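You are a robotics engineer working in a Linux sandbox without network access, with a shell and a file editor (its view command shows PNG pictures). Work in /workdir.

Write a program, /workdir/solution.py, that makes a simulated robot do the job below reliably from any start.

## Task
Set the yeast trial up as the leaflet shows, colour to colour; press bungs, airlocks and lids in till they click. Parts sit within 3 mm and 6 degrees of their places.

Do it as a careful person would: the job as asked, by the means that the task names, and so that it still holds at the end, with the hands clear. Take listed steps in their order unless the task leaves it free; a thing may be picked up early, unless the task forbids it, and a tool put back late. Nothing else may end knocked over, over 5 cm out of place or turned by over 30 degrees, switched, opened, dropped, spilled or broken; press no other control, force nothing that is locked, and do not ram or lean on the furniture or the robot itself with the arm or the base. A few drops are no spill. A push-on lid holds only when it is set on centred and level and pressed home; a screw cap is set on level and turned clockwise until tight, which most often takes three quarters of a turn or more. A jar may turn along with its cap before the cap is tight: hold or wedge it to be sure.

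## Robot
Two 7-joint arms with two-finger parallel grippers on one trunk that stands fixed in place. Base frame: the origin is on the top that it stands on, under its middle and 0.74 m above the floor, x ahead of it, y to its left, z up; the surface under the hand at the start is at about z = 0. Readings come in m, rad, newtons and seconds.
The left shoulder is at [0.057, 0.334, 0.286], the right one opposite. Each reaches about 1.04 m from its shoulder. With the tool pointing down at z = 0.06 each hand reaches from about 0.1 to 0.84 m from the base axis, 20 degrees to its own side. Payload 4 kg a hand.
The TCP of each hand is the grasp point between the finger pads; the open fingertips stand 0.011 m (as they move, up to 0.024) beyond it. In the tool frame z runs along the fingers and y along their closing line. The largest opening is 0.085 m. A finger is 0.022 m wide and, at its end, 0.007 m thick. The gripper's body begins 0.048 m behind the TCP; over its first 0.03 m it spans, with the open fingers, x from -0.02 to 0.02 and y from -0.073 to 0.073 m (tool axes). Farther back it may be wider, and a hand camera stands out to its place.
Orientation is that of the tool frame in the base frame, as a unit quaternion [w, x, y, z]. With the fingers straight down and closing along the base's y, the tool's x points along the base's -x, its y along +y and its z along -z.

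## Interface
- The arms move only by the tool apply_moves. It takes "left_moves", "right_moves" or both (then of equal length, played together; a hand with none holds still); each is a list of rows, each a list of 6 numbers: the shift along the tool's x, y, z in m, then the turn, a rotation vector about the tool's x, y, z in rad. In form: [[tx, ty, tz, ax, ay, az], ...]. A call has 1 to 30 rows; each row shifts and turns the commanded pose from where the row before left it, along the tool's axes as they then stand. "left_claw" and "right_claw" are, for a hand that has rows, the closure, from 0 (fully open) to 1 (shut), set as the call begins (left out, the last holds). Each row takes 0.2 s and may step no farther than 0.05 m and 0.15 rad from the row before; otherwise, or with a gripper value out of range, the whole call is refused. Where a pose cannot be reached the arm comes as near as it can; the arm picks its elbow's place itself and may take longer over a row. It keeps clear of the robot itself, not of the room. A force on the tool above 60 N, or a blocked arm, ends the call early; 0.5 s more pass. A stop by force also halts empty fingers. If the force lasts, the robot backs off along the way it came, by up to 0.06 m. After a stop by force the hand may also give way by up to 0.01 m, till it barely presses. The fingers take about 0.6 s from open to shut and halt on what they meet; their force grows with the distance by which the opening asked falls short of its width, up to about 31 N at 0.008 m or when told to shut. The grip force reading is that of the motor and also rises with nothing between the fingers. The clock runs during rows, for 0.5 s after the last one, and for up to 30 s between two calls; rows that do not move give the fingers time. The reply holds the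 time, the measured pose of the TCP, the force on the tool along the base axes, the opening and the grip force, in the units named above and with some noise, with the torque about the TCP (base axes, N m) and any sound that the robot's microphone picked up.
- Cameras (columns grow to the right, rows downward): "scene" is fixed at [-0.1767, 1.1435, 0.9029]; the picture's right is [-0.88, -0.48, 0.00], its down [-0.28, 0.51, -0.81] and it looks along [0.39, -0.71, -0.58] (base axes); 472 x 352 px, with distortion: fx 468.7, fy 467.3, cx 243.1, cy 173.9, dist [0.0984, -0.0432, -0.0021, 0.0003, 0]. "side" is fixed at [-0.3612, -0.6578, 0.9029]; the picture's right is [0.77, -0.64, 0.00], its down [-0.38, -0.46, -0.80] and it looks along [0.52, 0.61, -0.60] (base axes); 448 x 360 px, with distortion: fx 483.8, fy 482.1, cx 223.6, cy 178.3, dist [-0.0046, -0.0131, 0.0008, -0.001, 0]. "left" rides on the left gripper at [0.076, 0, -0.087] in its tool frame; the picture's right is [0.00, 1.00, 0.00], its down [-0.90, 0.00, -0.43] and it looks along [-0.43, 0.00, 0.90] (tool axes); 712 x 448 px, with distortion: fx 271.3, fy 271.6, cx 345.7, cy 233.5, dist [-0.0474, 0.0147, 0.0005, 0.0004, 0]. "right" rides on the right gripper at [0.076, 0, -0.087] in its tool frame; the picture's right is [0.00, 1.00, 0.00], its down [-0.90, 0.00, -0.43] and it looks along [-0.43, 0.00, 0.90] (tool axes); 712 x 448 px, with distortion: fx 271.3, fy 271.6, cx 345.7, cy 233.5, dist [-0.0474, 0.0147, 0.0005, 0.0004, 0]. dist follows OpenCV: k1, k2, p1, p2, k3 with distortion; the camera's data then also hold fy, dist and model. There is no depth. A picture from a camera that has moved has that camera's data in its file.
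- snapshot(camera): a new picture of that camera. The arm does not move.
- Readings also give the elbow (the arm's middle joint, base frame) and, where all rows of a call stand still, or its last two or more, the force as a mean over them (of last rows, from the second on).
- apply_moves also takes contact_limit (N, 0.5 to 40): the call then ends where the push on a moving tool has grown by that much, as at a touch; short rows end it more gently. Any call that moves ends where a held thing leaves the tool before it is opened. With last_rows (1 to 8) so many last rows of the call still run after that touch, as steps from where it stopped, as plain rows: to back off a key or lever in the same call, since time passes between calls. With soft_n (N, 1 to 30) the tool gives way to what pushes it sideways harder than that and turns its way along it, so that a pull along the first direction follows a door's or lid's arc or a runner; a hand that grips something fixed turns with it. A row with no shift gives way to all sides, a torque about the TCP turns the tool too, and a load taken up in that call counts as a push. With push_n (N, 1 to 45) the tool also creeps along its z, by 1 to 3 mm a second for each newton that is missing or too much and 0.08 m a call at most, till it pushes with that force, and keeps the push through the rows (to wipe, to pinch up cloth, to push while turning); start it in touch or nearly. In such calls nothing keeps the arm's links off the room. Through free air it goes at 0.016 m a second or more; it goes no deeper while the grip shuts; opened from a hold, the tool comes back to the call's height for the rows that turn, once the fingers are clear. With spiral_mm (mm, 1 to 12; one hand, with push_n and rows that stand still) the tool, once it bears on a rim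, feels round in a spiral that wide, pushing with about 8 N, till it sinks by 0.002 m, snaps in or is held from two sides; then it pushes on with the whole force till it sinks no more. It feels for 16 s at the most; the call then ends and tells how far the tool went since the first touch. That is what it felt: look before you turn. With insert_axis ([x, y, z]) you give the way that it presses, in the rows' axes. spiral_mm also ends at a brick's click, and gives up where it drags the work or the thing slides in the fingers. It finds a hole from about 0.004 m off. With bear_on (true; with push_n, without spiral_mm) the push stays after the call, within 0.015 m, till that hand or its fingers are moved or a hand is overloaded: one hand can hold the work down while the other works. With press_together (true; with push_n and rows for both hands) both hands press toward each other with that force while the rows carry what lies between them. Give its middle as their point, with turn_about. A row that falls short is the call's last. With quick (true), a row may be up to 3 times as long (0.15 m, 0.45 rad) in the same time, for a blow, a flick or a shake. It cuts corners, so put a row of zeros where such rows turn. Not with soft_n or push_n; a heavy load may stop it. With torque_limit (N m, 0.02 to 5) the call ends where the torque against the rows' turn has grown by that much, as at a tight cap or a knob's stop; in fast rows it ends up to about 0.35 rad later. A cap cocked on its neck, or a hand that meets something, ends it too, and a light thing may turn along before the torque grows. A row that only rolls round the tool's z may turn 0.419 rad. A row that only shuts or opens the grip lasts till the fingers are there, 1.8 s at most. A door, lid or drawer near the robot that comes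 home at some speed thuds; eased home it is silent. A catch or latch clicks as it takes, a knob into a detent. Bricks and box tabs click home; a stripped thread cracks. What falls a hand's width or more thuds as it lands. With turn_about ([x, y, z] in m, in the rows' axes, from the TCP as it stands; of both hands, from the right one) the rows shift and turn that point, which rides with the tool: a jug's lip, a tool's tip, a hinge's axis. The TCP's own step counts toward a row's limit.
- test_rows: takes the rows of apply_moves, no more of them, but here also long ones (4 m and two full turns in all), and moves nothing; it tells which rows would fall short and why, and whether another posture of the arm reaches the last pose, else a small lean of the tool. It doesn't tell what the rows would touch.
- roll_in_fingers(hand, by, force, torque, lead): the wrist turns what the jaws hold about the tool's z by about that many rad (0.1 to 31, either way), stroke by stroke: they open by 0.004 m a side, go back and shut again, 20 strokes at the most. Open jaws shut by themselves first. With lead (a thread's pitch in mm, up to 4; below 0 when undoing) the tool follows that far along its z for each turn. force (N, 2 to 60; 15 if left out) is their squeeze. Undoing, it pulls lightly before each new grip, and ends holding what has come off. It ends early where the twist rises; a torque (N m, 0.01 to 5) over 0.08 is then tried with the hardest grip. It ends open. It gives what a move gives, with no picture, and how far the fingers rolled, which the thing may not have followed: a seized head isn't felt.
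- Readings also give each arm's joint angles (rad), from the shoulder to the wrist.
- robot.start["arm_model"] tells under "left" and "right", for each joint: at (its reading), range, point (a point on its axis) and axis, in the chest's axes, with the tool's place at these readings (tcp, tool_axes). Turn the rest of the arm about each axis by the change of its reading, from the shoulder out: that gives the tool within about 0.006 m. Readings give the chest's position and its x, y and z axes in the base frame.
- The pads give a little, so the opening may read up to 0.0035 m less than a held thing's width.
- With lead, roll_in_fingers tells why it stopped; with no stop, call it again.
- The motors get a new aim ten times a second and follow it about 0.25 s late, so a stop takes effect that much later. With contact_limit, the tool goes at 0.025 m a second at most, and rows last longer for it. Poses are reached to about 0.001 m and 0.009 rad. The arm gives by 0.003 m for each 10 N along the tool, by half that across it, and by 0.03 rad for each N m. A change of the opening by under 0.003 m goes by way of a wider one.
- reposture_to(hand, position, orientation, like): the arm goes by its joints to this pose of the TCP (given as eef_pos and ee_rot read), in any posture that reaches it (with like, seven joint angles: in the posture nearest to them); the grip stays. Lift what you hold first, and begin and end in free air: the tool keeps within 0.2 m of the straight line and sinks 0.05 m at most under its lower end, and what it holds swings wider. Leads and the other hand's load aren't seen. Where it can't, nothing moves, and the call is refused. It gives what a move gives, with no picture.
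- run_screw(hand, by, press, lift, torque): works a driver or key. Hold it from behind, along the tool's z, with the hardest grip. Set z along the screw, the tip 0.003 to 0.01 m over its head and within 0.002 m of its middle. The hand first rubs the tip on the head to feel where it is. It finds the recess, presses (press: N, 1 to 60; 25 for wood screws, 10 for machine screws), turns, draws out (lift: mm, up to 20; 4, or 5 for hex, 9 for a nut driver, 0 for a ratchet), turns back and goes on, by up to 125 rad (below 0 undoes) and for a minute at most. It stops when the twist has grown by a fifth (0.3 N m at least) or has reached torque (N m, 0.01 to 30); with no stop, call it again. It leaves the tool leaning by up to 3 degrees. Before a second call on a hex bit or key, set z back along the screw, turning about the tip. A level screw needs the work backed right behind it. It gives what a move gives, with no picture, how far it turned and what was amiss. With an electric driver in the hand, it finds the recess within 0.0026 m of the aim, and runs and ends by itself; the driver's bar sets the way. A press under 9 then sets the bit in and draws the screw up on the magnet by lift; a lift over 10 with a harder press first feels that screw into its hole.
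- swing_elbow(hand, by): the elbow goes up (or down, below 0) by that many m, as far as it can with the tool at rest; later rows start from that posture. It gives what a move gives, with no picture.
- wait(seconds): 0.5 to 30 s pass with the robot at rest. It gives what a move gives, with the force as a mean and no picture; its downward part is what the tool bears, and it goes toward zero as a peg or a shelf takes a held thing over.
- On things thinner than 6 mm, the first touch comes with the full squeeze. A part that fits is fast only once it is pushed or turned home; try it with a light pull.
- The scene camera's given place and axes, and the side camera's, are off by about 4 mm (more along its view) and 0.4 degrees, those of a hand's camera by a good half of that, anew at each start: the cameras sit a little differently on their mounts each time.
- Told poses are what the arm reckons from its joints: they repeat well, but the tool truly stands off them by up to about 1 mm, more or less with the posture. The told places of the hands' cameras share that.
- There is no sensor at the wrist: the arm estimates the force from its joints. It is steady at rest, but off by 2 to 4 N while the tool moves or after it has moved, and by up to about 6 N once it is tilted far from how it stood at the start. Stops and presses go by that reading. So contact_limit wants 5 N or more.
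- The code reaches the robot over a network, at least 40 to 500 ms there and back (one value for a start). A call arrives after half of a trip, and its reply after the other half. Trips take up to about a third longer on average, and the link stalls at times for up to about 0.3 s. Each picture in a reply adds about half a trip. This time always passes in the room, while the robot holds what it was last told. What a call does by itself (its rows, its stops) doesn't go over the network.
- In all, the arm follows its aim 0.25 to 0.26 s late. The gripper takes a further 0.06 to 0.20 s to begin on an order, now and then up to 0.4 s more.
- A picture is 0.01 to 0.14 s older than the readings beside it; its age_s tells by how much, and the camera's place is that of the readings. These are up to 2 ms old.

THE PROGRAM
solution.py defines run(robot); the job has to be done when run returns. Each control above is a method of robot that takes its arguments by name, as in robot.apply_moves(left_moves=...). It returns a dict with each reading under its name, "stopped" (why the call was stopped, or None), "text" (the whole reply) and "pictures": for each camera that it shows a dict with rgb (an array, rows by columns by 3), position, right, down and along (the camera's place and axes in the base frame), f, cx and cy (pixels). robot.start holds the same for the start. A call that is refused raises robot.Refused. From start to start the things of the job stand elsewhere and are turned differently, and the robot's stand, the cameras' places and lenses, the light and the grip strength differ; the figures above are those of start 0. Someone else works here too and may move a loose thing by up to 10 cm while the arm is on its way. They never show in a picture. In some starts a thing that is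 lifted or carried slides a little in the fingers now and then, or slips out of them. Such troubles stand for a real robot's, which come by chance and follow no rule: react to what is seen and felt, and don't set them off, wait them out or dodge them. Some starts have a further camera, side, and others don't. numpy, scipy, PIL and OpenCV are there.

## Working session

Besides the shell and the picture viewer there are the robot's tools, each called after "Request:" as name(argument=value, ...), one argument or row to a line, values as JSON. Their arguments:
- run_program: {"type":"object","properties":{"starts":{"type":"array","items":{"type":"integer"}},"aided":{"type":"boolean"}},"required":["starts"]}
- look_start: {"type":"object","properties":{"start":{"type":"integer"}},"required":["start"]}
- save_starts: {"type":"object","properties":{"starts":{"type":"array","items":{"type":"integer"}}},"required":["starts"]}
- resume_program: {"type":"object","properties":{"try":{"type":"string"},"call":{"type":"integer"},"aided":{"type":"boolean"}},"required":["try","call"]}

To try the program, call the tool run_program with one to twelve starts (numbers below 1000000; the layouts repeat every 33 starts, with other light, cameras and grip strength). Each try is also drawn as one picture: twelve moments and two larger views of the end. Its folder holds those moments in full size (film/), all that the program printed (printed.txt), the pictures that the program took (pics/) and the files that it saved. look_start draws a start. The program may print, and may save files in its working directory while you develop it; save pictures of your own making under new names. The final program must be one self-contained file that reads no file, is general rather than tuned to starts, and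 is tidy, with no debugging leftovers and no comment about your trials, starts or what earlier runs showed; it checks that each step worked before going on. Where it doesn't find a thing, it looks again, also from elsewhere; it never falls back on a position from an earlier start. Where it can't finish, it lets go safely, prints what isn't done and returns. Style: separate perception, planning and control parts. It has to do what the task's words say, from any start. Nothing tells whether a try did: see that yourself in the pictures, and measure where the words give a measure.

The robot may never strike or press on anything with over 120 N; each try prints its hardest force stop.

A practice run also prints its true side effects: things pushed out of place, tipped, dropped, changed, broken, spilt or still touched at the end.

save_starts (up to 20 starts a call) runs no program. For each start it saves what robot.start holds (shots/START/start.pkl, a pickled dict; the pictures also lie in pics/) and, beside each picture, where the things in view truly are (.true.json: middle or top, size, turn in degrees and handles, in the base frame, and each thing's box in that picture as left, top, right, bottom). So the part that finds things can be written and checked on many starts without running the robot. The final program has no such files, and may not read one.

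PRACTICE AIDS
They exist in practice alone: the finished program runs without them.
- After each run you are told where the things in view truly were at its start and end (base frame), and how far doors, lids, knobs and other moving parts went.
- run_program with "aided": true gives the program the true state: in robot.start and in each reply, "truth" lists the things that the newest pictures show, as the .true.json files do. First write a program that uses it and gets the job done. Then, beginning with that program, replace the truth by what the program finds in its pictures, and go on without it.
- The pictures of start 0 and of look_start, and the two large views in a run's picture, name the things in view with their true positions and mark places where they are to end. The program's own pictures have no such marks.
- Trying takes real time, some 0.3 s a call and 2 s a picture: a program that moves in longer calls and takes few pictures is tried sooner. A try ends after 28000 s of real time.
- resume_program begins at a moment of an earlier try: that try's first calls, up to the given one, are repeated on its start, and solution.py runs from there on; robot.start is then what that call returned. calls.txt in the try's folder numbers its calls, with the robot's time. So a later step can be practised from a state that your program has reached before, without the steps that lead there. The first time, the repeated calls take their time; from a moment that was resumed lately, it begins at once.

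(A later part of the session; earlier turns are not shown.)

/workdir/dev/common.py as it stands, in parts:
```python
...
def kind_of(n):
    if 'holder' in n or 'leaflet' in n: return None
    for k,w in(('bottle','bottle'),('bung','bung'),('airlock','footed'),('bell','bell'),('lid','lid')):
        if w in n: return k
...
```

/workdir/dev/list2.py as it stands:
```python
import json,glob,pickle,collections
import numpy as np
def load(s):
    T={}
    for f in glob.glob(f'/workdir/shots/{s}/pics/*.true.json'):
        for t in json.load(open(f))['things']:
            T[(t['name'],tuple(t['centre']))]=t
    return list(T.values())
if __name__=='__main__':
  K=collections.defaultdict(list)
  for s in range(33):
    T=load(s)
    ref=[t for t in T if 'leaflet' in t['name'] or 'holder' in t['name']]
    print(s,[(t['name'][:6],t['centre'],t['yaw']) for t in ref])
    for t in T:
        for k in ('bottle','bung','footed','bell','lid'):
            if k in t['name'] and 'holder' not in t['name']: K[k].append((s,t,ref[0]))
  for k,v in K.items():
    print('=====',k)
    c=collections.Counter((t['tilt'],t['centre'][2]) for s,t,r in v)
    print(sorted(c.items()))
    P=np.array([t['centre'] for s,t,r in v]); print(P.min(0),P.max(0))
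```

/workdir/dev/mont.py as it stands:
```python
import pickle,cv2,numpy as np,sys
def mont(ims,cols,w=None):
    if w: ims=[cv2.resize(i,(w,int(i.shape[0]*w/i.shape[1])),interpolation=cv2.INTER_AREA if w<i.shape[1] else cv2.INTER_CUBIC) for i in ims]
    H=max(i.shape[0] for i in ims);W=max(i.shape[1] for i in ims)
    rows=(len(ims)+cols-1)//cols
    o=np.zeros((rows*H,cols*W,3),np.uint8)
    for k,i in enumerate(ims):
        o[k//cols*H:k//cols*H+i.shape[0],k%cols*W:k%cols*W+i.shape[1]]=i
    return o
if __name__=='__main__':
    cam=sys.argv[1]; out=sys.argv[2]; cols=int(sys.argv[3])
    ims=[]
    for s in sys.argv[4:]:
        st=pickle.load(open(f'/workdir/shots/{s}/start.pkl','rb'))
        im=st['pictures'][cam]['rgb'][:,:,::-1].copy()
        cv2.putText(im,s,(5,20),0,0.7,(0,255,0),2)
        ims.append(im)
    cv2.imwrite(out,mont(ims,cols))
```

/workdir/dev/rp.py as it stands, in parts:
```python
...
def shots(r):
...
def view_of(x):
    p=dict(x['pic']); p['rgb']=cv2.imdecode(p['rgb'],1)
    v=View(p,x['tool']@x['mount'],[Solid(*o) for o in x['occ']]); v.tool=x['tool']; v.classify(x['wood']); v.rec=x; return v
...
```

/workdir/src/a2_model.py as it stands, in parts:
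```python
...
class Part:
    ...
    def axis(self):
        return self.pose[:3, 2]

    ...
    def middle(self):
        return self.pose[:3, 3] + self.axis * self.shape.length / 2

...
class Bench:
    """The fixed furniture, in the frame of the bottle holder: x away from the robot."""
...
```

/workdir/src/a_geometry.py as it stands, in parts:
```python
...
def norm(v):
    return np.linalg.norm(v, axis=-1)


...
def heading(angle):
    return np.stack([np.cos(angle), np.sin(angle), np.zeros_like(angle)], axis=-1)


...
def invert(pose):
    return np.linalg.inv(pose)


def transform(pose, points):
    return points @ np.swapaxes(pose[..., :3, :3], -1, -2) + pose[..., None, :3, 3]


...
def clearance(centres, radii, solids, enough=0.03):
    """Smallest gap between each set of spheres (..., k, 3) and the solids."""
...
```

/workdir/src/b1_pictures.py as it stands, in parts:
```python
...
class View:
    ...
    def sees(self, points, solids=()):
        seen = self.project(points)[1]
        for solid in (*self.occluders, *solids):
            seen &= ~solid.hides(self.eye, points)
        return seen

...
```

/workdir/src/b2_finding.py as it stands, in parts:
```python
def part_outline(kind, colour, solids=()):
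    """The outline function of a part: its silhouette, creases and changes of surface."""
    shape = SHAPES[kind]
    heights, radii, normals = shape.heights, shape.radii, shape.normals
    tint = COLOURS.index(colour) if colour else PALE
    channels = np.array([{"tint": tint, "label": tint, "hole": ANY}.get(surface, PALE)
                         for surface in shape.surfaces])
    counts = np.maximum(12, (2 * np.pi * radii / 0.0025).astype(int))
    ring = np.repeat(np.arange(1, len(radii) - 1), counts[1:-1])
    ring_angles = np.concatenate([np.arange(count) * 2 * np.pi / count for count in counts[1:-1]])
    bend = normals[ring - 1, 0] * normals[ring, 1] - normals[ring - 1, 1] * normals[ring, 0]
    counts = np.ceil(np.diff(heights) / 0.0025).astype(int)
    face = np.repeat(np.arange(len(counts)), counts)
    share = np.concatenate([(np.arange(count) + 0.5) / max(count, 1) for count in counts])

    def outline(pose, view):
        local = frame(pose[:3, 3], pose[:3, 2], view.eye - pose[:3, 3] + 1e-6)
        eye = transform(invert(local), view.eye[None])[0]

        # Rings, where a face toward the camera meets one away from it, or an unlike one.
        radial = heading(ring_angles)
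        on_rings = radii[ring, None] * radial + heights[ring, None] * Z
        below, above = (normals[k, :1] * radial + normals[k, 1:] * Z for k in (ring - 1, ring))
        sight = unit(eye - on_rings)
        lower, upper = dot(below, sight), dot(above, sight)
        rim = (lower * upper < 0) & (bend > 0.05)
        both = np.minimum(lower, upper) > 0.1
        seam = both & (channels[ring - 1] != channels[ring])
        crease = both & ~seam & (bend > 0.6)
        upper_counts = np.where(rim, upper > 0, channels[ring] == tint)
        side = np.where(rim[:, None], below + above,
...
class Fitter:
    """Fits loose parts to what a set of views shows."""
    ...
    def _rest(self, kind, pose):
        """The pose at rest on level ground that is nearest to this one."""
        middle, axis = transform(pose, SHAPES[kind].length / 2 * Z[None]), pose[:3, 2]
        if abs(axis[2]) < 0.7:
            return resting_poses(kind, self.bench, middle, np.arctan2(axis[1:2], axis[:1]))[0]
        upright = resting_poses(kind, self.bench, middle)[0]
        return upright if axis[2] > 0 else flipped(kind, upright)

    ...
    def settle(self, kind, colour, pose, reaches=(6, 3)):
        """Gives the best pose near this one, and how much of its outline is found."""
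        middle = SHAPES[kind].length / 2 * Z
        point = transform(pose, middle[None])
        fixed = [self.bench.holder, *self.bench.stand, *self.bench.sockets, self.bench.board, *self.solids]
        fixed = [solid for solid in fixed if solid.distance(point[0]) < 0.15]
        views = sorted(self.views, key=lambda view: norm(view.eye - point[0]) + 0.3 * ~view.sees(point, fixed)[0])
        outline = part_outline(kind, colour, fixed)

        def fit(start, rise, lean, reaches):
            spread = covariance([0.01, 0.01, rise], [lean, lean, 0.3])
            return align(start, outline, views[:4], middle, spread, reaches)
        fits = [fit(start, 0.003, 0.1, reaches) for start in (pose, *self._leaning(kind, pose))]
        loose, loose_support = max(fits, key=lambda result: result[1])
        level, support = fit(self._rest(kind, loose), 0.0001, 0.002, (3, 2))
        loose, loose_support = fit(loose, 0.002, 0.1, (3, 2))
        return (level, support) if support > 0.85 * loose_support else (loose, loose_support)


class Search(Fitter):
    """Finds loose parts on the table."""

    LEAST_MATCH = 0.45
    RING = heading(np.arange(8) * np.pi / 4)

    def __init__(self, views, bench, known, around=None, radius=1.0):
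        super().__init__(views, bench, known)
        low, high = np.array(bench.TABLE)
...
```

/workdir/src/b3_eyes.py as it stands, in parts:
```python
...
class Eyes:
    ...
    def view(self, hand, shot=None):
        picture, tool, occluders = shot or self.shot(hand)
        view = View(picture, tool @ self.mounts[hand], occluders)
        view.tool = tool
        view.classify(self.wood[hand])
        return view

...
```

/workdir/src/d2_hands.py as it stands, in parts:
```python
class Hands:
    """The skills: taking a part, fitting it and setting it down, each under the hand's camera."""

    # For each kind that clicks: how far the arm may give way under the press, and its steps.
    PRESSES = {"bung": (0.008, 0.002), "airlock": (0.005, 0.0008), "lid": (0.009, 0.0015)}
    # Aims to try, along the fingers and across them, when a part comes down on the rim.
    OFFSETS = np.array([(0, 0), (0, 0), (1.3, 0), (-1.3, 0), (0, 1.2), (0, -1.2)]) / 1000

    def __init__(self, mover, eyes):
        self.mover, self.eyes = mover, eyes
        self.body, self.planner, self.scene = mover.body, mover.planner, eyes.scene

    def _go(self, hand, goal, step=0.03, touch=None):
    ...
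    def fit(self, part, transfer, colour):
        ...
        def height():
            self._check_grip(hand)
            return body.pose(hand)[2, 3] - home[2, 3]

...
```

Request:
resume_program(
  try="023_start1",
  call=306,
  aided=true,
)

```text
start 1: the program ran to its end; ended at 739 s after 197 calls; force stops 0; side effects: none; picture: runs/024_start1/film.png
truly, at the start (base frame, m): red-labelled trial bottle middle [0.488, 0.268, 0.068], turned 103.0 degrees; airlock bell middle [0.476, -0.523, 0.018], turned -33.0 degrees; yellow-labelled trial bottle middle [0.256, 0.133, 0.08], turned 82.0 degrees; airlock bell middle [0.275, -0.371, 0.03], turned 47.0 degrees; blue-labelled trial bottle middle [0.168, 0.102, 0.08], turned 105.0 degrees; airlock bell middle [0.439, -0.317, 0.03], turned -28.0 degrees; red bung middle [0.27, 0.015, 0.027], turned 9.0 degrees; red-footed airlock middle [0.344, -0.354, 0.028], turned -128.0 degrees; red airlock lid middle [0.231, -0.201, 0.019], turned 52.0 degrees; yellow bung middle [0.283, 0.273, 0.027], turned -99.0 degrees; yellow-footed airlock middle [0.197, -0.141, 0.028], turned 23.0 degrees; yellow airlock lid middle [0.433, -0.417, 0.019], turned -53.0 degrees; blue bung middle [0.39, 0.35, 0.015], turned 123.0 degrees; blue-footed airlock middle [0.209, -0.528, 0.028], turned 170.0 degrees; blue airlock lid middle [0.171, -0.293, 0.019], turned 50.0 degrees; yeast trial leaflet middle [0.584, -0.127, 0.233], turned -88.0 degrees
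truly, at the end (base frame, m): red-labelled trial bottle middle [0.349, -0.029, 0.088], turned 59.0 degrees; airlock bell middle [0.35, -0.211, 0.204], turned 10.0 degrees; yellow-labelled trial bottle middle [0.35, -0.121, 0.088], turned 53.0 degrees; airlock bell middle [0.349, -0.029, 0.204], turned 4.0 degrees; blue-labelled trial bottle middle [0.35, -0.211, 0.088], turned 47.0 degrees; airlock bell middle [0.35, -0.121, 0.204], turned 161.0 degrees; red bung middle [0.349, -0.029, 0.154], turned 39.0 degrees; red-footed airlock middle [0.349, -0.029, 0.193], turned -5.0 degrees; red airlock lid middle [0.349, -0.029, 0.234], turned 67.0 degrees; yellow bung middle [0.35, -0.121, 0.154], turned -130.0 degrees; yellow-footed airlock middle [0.35, -0.121, 0.193], turned -158.0 degrees; yellow airlock lid middle [0.35, -0.121, 0.234], turned 6.0 degrees; blue bung middle [0.35, -0.211, 0.154], turned 66.0 degrees; blue-footed airlock middle [0.35, -0.211, 0.193], turned 92.0 degrees; blue airlock lid middle [0.35, -0.211, 0.234], turned -100.0 degrees
truly, parts that move: door lever turns from 0 (shut) to 40 (open) degrees: -0 at the start, -0 to -0 on the way, -0 at the end
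The trial is set up.
wall505 cpu19 ['the part lies otherwise than was planned for@360', 'the part lies otherwise than was planned for@363', 'the part lies otherwise than was planned for@366', 'the part lies otherwise than was planned for@369', 'again y-bung True']
```

```bash
cd /workdir && cut -c1-170 runs/024_start1/log.txt | head -150
```

```text
 459.5 #307 == --bell right FIT yellow c0.4 phi15 h52 lean15 w20 [439.1, -316.8, 30.0] cpu2
 464.5 #309   refit --bell True err[-0.2, -0.0, 0.0] tilt0/0
 466.0 #311   refit --bell True err[-0.2, -0.0, 0.0] tilt0/0
 470.3 #314   grip 19.5
 471.7 #316   hand --bell s0.64 d [0.3, -0.4, -1.5] -1.1deg err[-1.5, -1.0, 1.3] tilt1/1
 479.8 #319   hand --bell s0.50 d [-0.1, -0.0, 0.2] -0.3deg err[0.9, 1.7, 1.1] tilt0/1
 481.1 #321   hand --bell s0.51 d [-0.1, -0.0, 0.1] -0.3deg err[0.4, 1.7, 1.3] tilt1/1
 481.1 #321   stack y-airlock 2 s0.54 top [350.5, -119.9, 237.2] err[0.3, 1.0, 0.2] tilt0/0
 482.5 #323   hand --bell s0.47 d [0.0, -0.1, 0.1] 0.1deg err[0.6, 1.4, 1.6] tilt0/2
 482.5 #323   stack y-airlock 3 s0.56 top [350.6, -119.9, 237.4] err[0.4, 1.0, 0.4] tilt0/0
 484.8 #325   steady [-0.1, -0.1, 0.3]
 488.2 #327   insert --bell True off [0.0, 0.1, 0.6] F [-3.0, -1.0, 0.0]
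 490.7 #330   stack --bell 1 s0.29 top [347.2, -114.9, 222.1] err[-2.8, 6.2, 0.1] tilt0/0
 490.7 #330 == --bell left FIT red c0.4 phi15 h52 lean15 w20 [274.6, -371.0, 30.0] cpu5
 504.6 #334   refit --bell True err[-2.8, -1.9, -4.8] tilt1/0
 506.3 #336   refit --bell True err[0.2, 0.5, -0.0] tilt0/0
 510.4 #339   grip 19.9
 511.8 #341   hand --bell s0.60 d [-0.5, -0.1, 0.4] -0.8deg err[0.4, 0.3, -0.8] tilt1/1
 515.8 #343   hand --bell s0.61 d [-0.2, -0.3, 0.5] 1.5deg err[-0.1, 0.4, -1.3] tilt2/1
 517.2 #345   hand --bell s0.64 d [0.1, -0.1, -0.1] -0.1deg err[-0.5, 0.3, -0.7] tilt1/1
 517.2 #345   stack r-airlock 2 s0.52 top [349.4, -28.8, 236.4] err[0.8, 0.2, -0.6] tilt0/0
 518.7 #347   hand --bell s0.59 d [-0.1, 0.0, 0.1] 0.1deg err[-0.1, 0.3, -1.1] tilt0/1
 518.7 #347   stack r-airlock 3 s0.52 top [349.3, -28.8, 236.0] err[0.4, 0.2, -1.0] tilt0/0
 523.4 #352   steady [-0.5, -0.2, 0.0]
 526.7 #354   insert --bell True off [-0.3, 0.2, -0.1] F [0.0, -0.0, -3.0]
 529.3 #357   stack --bell 1 s0.31 top [353.4, -23.6, 221.8] err[4.5, 4.3, -0.2] tilt0/0
 529.3 #357 == --bell right FIT blue c0.0 phi0 h50 lean0 w20 [476.0, -522.7, 18.0] cpu8
 538.1 #360   refit --bell True err[-7.7, 4.0, -5.8] tilt21/0
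 538.1 #360 SETBACK the part lies otherwise than was planned for []
 538.1 #360 == --bell right FIT blue c0.6 phi15 h52 lean8 w20 [468.3, -519.0, 12.2] cpu9
 547.8 #361   reposture right True
 548.6 #363   refit --bell True err[0.1, 0.2, 0.0] tilt0/0
 548.6 #363 SETBACK the part lies otherwise than was planned for []
 548.6 #363 == --bell right FIT blue c0.0 phi-0 h50 lean0 w20 [476.1, -522.8, 18.0] cpu10
 558.4 #364   reposture right True
 559.2 #366   refit --bell True err[-8.2, 4.1, -6.2] tilt22/0
 559.2 #366 SETBACK the part lies otherwise than was planned for []
 559.2 #366 == --bell right FIT blue c0.6 phi15 h52 lean8 w20 [467.8, -518.9, 11.8] cpu11
 568.6 #367   reposture right True
 569.4 #369   refit --bell True err[0.2, 0.2, 0.0] tilt0/0
 569.4 #369 SETBACK the part lies otherwise than was planned for []
 569.4 #369 == --bell right FIT blue c0.0 phi0 h50 lean0 w20 [476.2, -522.8, 18.0] cpu12
 579.2 #370   reposture right True
 579.9 #372   refit --bell True err[0.4, 0.3, -0.0] tilt0/0
 581.4 #374   refit --bell True err[0.4, 0.3, -0.0] tilt0/0
 586.2 #377   grip 19.9
 587.6 #379   hand --bell s0.50 d [-0.5, -0.0, 1.5] 2.1deg err[-0.4, 0.7, -1.8] tilt2/0
 591.5 #381   hand --bell s0.49 d [-0.3, 0.2, 0.2] -1.5deg err[-1.3, 0.6, -1.2] tilt2/2
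 592.9 #383   hand --bell s0.52 d [0.1, 0.1, -0.0] 0.2deg err[-0.5, 0.4, -1.4] tilt1/2
 592.9 #383   stack b-airlock 2 s0.50 top [348.8, -210.1, 237.2] err[-0.0, 1.0, 0.2] tilt0/0
 594.4 #385   hand --bell s0.43 d [-0.1, -0.0, -0.0] 0.0deg err[-0.1, -0.2, -1.9] tilt0/1
 594.4 #385   stack b-airlock 3 s0.49 top [349.0, -210.2, 237.3] err[0.4, 0.9, 0.3] tilt0/0
 599.2 #390   steady [0.2, 0.2, -0.8]
 602.4 #392   insert --bell True off [0.1, -0.5, -0.0] F [-2.0, 0.0, -1.0]
 604.9 #395   stack --bell 1 s0.14 top [349.0, -210.2, 222.0] err[0.0, 0.8, 0.0] tilt0/0
 604.9 #395 == y-lid right FIT yellow c0.0 phi0 h26 lean0 w38 [433.2, -416.5, 18.5] cpu14
 608.1 #397   refit y-lid True err[0.5, 0.5, -0.5] tilt0/0
 609.5 #399   refit y-lid True err[0.3, 0.4, -0.5] tilt0/0
 614.3 #402   grip 37.4
 615.7 #404   hand y-lid s0.58 d [0.2, -0.0, -0.1] 1.2deg err[0.5, 0.0, 0.4] tilt1/0
 619.3 #406   hand y-lid s0.61 d [-0.0, -0.0, 0.0] -0.1deg err[-0.7, 0.2, -0.4] tilt0/1
 620.8 #408   hand y-lid s0.68 d [-0.0, -0.0, 0.0] -0.1deg err[-0.0, -0.0, -0.2] tilt0/1
 620.8 #408   stack y-airlock 2 s0.41 top [349.9, -120.4, 237.1] err[0.2, 1.0, 0.1] tilt1/0
 622.3 #410   hand y-lid s0.65 d [-0.0, -0.0, 0.1] 0.1deg err[-0.8, 0.6, -0.2] tilt0/1
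 622.3 #410   stack y-airlock 3 s0.43 top [349.9, -120.3, 237.4] err[0.3, 1.2, 0.4] tilt1/0
 627.0 #415   steady [0.1, 0.3, 0.3]
 632.5 #422    heard: snap, pop
 633.3 #422   press lid True lag 4.2 F [-2.0, -1.0, 10.0] w 37.4
 634.0 #423   insert y-lid True off [0.3, -0.6, -0.4] F [0.0, 1.0, -0.0]
 636.6 #426   stack y-lid 1 s0.81 top [349.8, -120.3, 239.9] err[-0.2, 0.7, -0.6] tilt0/0
 651.7 #430   stack y-bung 1 s0.87 top [349.1, -121.2, 168.6] err[-0.9, -0.2, -0.4] tilt0/0
 655.6 #433    heard: snap
 656.4 #433   press bung True lag 3.6 F [4.0, -2.0, 3.0] w 26.9
 659.9 #436   AGAIN y-bung True
 659.9 #436 == r-lid left FIT red c0.0 phi0 h26 lean0 w38 [230.7, -200.7, 18.5] cpu17
 664.2 #438   refit r-lid True err[0.1, -0.6, -0.5] tilt0/0
 665.6 #440   refit r-lid True err[0.1, -0.5, -0.5] tilt0/0
 670.5 #443   grip 37.4
 671.9 #445   hand r-lid s0.74 d [-0.2, 0.0, 0.2] 1.1deg err[-0.5, -0.2, -0.1] tilt1/0
 675.1 #447   hand r-lid s0.70 d [-0.6, 0.0, 0.7] -3.0deg err[-0.8, 0.5, -0.8] tilt3/1
 676.3 #449   hand r-lid s0.72 d [-0.0, 0.0, -0.0] 0.1deg err[0.2, -0.1, -1.3] tilt3/1
 676.3 #449   stack r-airlock 2 s0.51 top [349.4, -29.2, 237.1] err[0.4, -0.2, 0.1] tilt0/0
 677.6 #451   hand r-lid s0.72 d [0.0, -0.0, 0.0] 0.0deg err[-0.2, -0.7, -1.1] tilt0/2
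 677.6 #451   stack r-airlock 3 s0.51 top [349.5, -29.3, 237.3] err[0.5, -0.5, 0.3] tilt0/0
 682.5 #456   steady [0.3, 0.3, 0.1]
 689.5 #465    heard: snap
 690.3 #465   press lid True lag 7.6 F [1.0, 1.0, 10.0] w 37.4
 691.1 #466   insert r-lid True off [-0.1, 0.3, -1.5] F [3.0, -1.0, -1.0]
 693.7 #469   stack r-lid 1 s0.81 top [349.3, -29.1, 239.5] err[0.3, -0.0, -1.0] tilt0/0
 693.7 #469 == b-lid left FIT blue c0.4 phi15 h28 lean15 w38 [170.8, -292.8, 18.5] cpu18
 697.4 #471   refit b-lid True err[0.8, -0.1, -0.5] tilt0/0
 698.9 #473   refit b-lid True err[0.7, -0.1, -0.5] tilt0/0
 703.7 #476   grip 37.4
 705.1 #478   hand b-lid s0.72 d [-0.6, 0.0, 0.5] 0.8deg err[0.5, 0.3, -0.1] tilt1/0
 710.7 #480   hand b-lid s0.70 d [0.0, -0.0, 0.0] 0.3deg err[0.0, -0.4, -0.2] tilt0/1
 712.0 #482   hand b-lid s0.72 d [0.0, -0.0, 0.0] 0.0deg err[-0.3, 0.1, -0.5] tilt0/1
 712.0 #482   stack b-airlock 2 s0.61 top [348.2, -211.4, 237.3] err[-0.9, -0.5, 0.3] tilt0/0
 713.4 #484   hand b-lid s0.74 d [-0.0, -0.0, -0.0] 0.0deg err[-0.1, -0.0, -0.7] tilt0/1
 713.4 #484   stack b-airlock 3 s0.56 top [348.1, -211.4, 237.5] err[-1.0, -0.3, 0.5] tilt0/0
 717.1 #488   steady [-0.2, 0.2, 0.0]
 724.9 #498    heard: snap
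 725.7 #498   press lid True lag 9.6 F [2.0, -2.0, 11.0] w 37.4
 727.2 #499   insert b-lid True off [-0.3, 0.2, -0.3] F [1.0, -2.0, -4.0]
 730.5 #502   stack b-lid 1 s0.74 top [349.6, -211.1, 239.7] err[-0.4, -0.1, -0.8] tilt0/0
```

View /workdir/runs/024_start1/film.png

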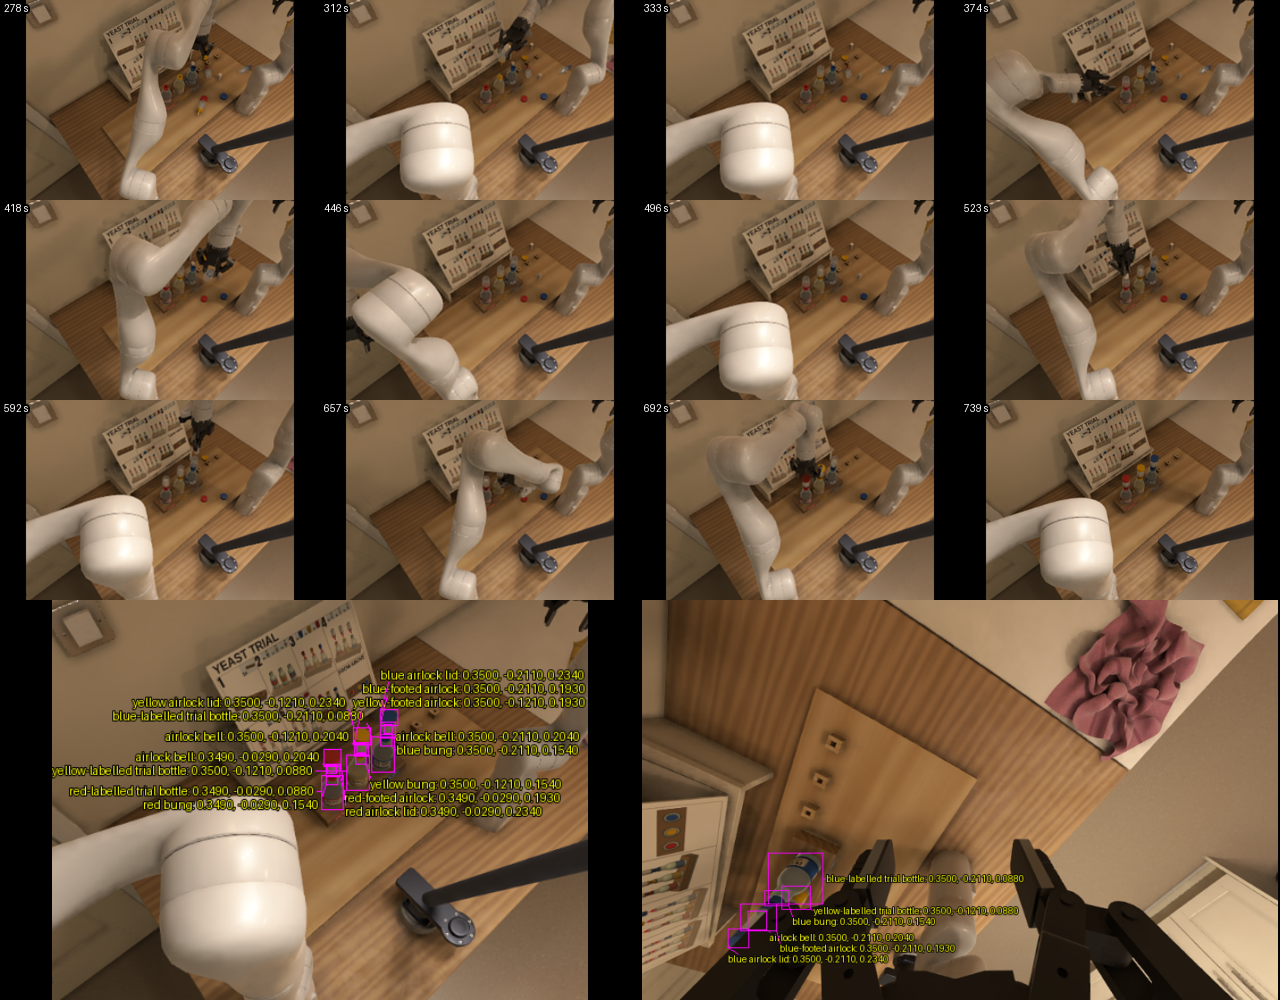

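```bash
cd /workdir && export OPENBLAS_NUM_THREADS=1 && cat dev/t22.py; python3 - <<'EOF'
s=open('src/b2_finding.py').read()
old=s[s.index("    channels = np.array([{"):s.index("    counts = np.maximum(12,")]
s=s.replace(old,'''    own_channels = np.array([{"tint": tint, "label": tint, "hole": ANY}.get(surface, PALE)
                             for surface in shape.surfaces])
''')
s=s.replace('''        eye = transform(invert(local), view.eye[None])[0]

''','''        eye = transform(invert(local), view.eye[None])[0]
        channels = own_channels
        if kind == "bell" and abs(pose[2, 2]) > 0.7:    # its wall then takes on the colour of the wood
            channels = np.where(normals[:, 0] > 0.5, ANY, PALE)

''')
old=s[s.index("        level, support = fit(self._rest"):s.index("class Search")]
s=s.replace(old,'''        level, support = fit(self._rest(kind, loose), 0.0001, 0.002, (4, 2))
        if self._may_lean(kind, loose):
            loose, loose_support = fit(loose, 0.002, 0.1, (3, 2))
            if 0.85 * loose_support > support and self._may_lean(kind, loose):
                return loose, loose_support
        return max((level, support), fit(self._rest(kind, pose), 0.0001, 0.002, reaches), key=lambda result: result[1])

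    def _may_lean(self, kind, pose):
        """Whether the part, at this pose, keeps above the ground and has something to lean on."""
        shape, bench = SHAPES[kind], self.bench
        rings = shape.radii[1:-1, None, None] * heading(np.arange(12) * np.pi / 6) + shape.heights[1:-1, None, None] * Z
        points = transform(pose, rings.reshape(-1, 3))
        ground = bench.height(points)
        propped = np.ptp(ground) > 0 or clearance(points, 0, [bench.holder, *bench.sockets, *bench.stand, *self.solids]) < 0.004
        return propped and np.min(points[:, 2] - ground * (np.ptp(ground) == 0)) > -0.002


''')
open('src/b2_finding.py','w').write(s)
s=open('src/d2_hands.py').read()
s=s.replace('"lid": (0.009, 0.0015)','"lid": (0.013, 0.0015)')
open('src/d2_hands.py','w').write(s)
EOF
cat > dev/t31.py <<'EOF'
# single-view refit from the believed pose, for every close view of a loose part
from rp import *
for run in sys.argv[1:]:
  out={}
  for x in shots(run):
    if not x['parts'] or x['load'] or not x['truth']: continue
    v=view_of(x); B=Bench(x['bench']); P=[Part(*p) for p in x['parts']]
    for p in P:
        if p.placed or norm(p.middle-v.tool[:3,3])>.13 or not v.sees(p.middle[None])[0] or p.kind not in os.environ.get('K',p.kind): continue
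        T=[t for t in x['truth'] if kind_of(t['name'])==p.kind and norm(t['centre']-p.middle)<.02]
        if not T: continue
        pose,s=Fitter([v],B,[o for o in P if o is not p and norm(o.middle-p.middle)<.25]).settle(p.kind,p.colour,p.pose,(14,6,3))
        q=Part(p.kind,p.colour,pose); e=norm(q.middle-T[0]['centre'])*1000; dt=abs(np.degrees(np.arccos(min(1,abs(q.axis[2]))))-min(T[0]['tilt'],180-T[0]['tilt']))
        out.setdefault(p.kind,[]).append((e,dt,s))
        if e>2.5 or dt>5 or s<.38: print('  ',x['n'],p.kind,f'e{e:.1f} dt{dt:.0f} s{s:.2f}')
  print(run,{k:(len(a),np.max(a,0)[:2].round(1).tolist(),np.min(a,0)[2].round(2).item(),np.median(a,0)[2].round(2).item()) for k,a in out.items()})
EOF
python3 dev/t31.py 024 023 015_start6; for r in 015_start6 015_start1 012_start6; do python3 dev/t22.py $r; done
```

```text
from rp import *
import rp
def check(r,verbose=0):
    V,R=survey_of(r); T=truths([v.rec for v in V]); t0=time.process_time()
    sc=Scene(); sc.bench=find_bench(V); E=Eyes(None,None,sc); E.discover(V)
    out=[]; used=[]
    for p in sc.parts:
        c=[t for t in T if kind_of(t['name'])==p.kind and (p.kind=='bell' or colour_of(t['name'])==p.colour)]
        t=min(c,key=lambda t:norm(p.middle-t['centre'])) if c else None
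        e=norm(p.middle-t['centre'])*1000 if t else 999
        tilt=np.degrees(np.arccos(np.clip(p.axis[2],-1,1))); dt=abs(min(tilt,180-tilt)-min(t['tilt'],180-t['tilt'])) if t else 0
        ax=min(np.degrees(min(angle_between(p.axis,a),angle_between(-p.axis,a) if p.kind in('bell','bung') else 9)) for a in true_axes(t)) if t and t['tilt']>60 else 0
        if e>2.2 or dt>5 or ax>5 or p.support<0.46 or p.score<0.55 or verbose: out.append(f'{(p.colour or "-")[0]}-{p.kind} e{e:.1f} tilt{tilt:.0f}/{t and t["tilt"]} ax{ax:.0f} m{p.score:.2f} s{p.support:.2f}')
    print(r,len(V),f'cpu{time.process_time()-t0:.0f}',out,[(k,sc.missing(k)) for k in STEPS if sc.missing(k)],flush=True)
    return V,sc,T
if __name__=='__main__':
    for r in sys.argv[1:]: check(r)
024 {'bell': (10, [0.8, 0.0], 0.45, 0.61), 'lid': (8, [0.9, 0.0], 0.68, 0.74)}
023 {'airlock': (9, [1.5, 0.0], 0.77, 0.8), 'lid': (4, [0.8, 0.0], 0.79, 0.8), 'bell': (5, [0.6, 0.0], 0.49, 0.62)}
   374 airlock e1.4 dt7 s0.47
   377 airlock e1.9 dt7 s0.51
   379 airlock e2.6 dt7 s0.39
   501 airlock e1.5 dt7 s0.46
   503 airlock e2.0 dt7 s0.50
   505 airlock e2.3 dt7 s0.37
   626 airlock e1.6 dt7 s0.44
   628 airlock e2.5 dt7 s0.50
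   630 airlock e3.1 dt7 s0.40
   750 airlock e1.5 dt7 s0.47
   752 airlock e2.0 dt7 s0.50
   754 airlock e2.4 dt7 s0.39
   880 airlock e1.3 dt7 s0.45
   882 airlock e2.5 dt7 s0.50
   884 airlock e2.0 dt7 s0.36
   1000 airlock e1.6 dt7 s0.47
   1002 airlock e2.2 dt7 s0.50
   1004 airlock e2.8 dt7 s0.40
   1129 airlock e2.1 dt7 s0.47
015_start6 {'bottle': (3, [1.1, 0.1], 0.64, 0.66), 'bung': (7, [1.3, 0.0], 0.76, 0.81), 'airlock': (21, [3.1, 7.0], 0.36, 0.47), 'lid': (1, [0.8, 0.0], 0.76, 0.76), 'bell': (1, [0.6, 0.0], 0.61, 0.61)}
015_start6 12 cpu8 ['y-lid e2.8 tilt2/0 ax0 m0.92 s0.72'] [('bell', [None])]
015_start1 12 cpu7 [] []
012_start6 10 cpu10 ['--bell e164.5 tilt90/0 ax0 m0.47 s0.79'] []
```

```bash
cd /workdir && python3 - <<'EOF'
import sys; sys.path.insert(0,'dev')
from common import *
from list2 import load
for n in range(33):
    T=[t for t in load(n) if kind_of(t['name'])]
    o=[f"{kind_of(t['name'])}{t['tilt']}" for t in T if (t['tilt']>3)!=(kind_of(t['name'])=='airlock')]
    print(n,len(T),*o,end=' | ')
EOF
free -m
```

```text
0 15 bottle90 lid26 airlock0 lid32 | 1 15 | 2 15 bottle90 | 3 15 bottle90 airlock0 lid30 | 4 15 bottle90 airlock0 lid36 lid30 | 5 15 bung84 airlock0 bung84 | 6 15 airlock0 | 7 15 bottle90 bung84 airlock0 | 8 15 bottle90 lid29 lid29 airlock0 | 9 15 bottle90 | 10 15 airlock0 | 11 15 | 12 15 airlock0 bung84 | 13 15 bottle90 airlock0 airlock0 lid24 | 14 15 bung84 | 15 15 lid32 | 16 15 bottle90 airlock0 | 17 15 airlock0 | 18 15 | 19 15 bottle90 lid37 | 20 15 bell89 airlock0 lid34 | 21 15 bottle90 bell89 lid28 lid20 | 22 15 bottle90 bottle90 | 23 15 bottle90 airlock0 | 24 15 bottle90 | 25 15 bottle90 airlock0 bung84 | 26 15 bottle90 | 27 15 lid31 | 28 15 bell89 bell89 airlock0 airlock0 | 29 15 bottle90 airlock0 | 30 15 bottle90 lid28 airlock0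 | 31 15 bell89 airlock0 | 32 15 bottle90 |                total        used        free      shared  buff/cache   available
Mem:            3984         308        3602          13         296        3676
Swap:              0           0           0
```

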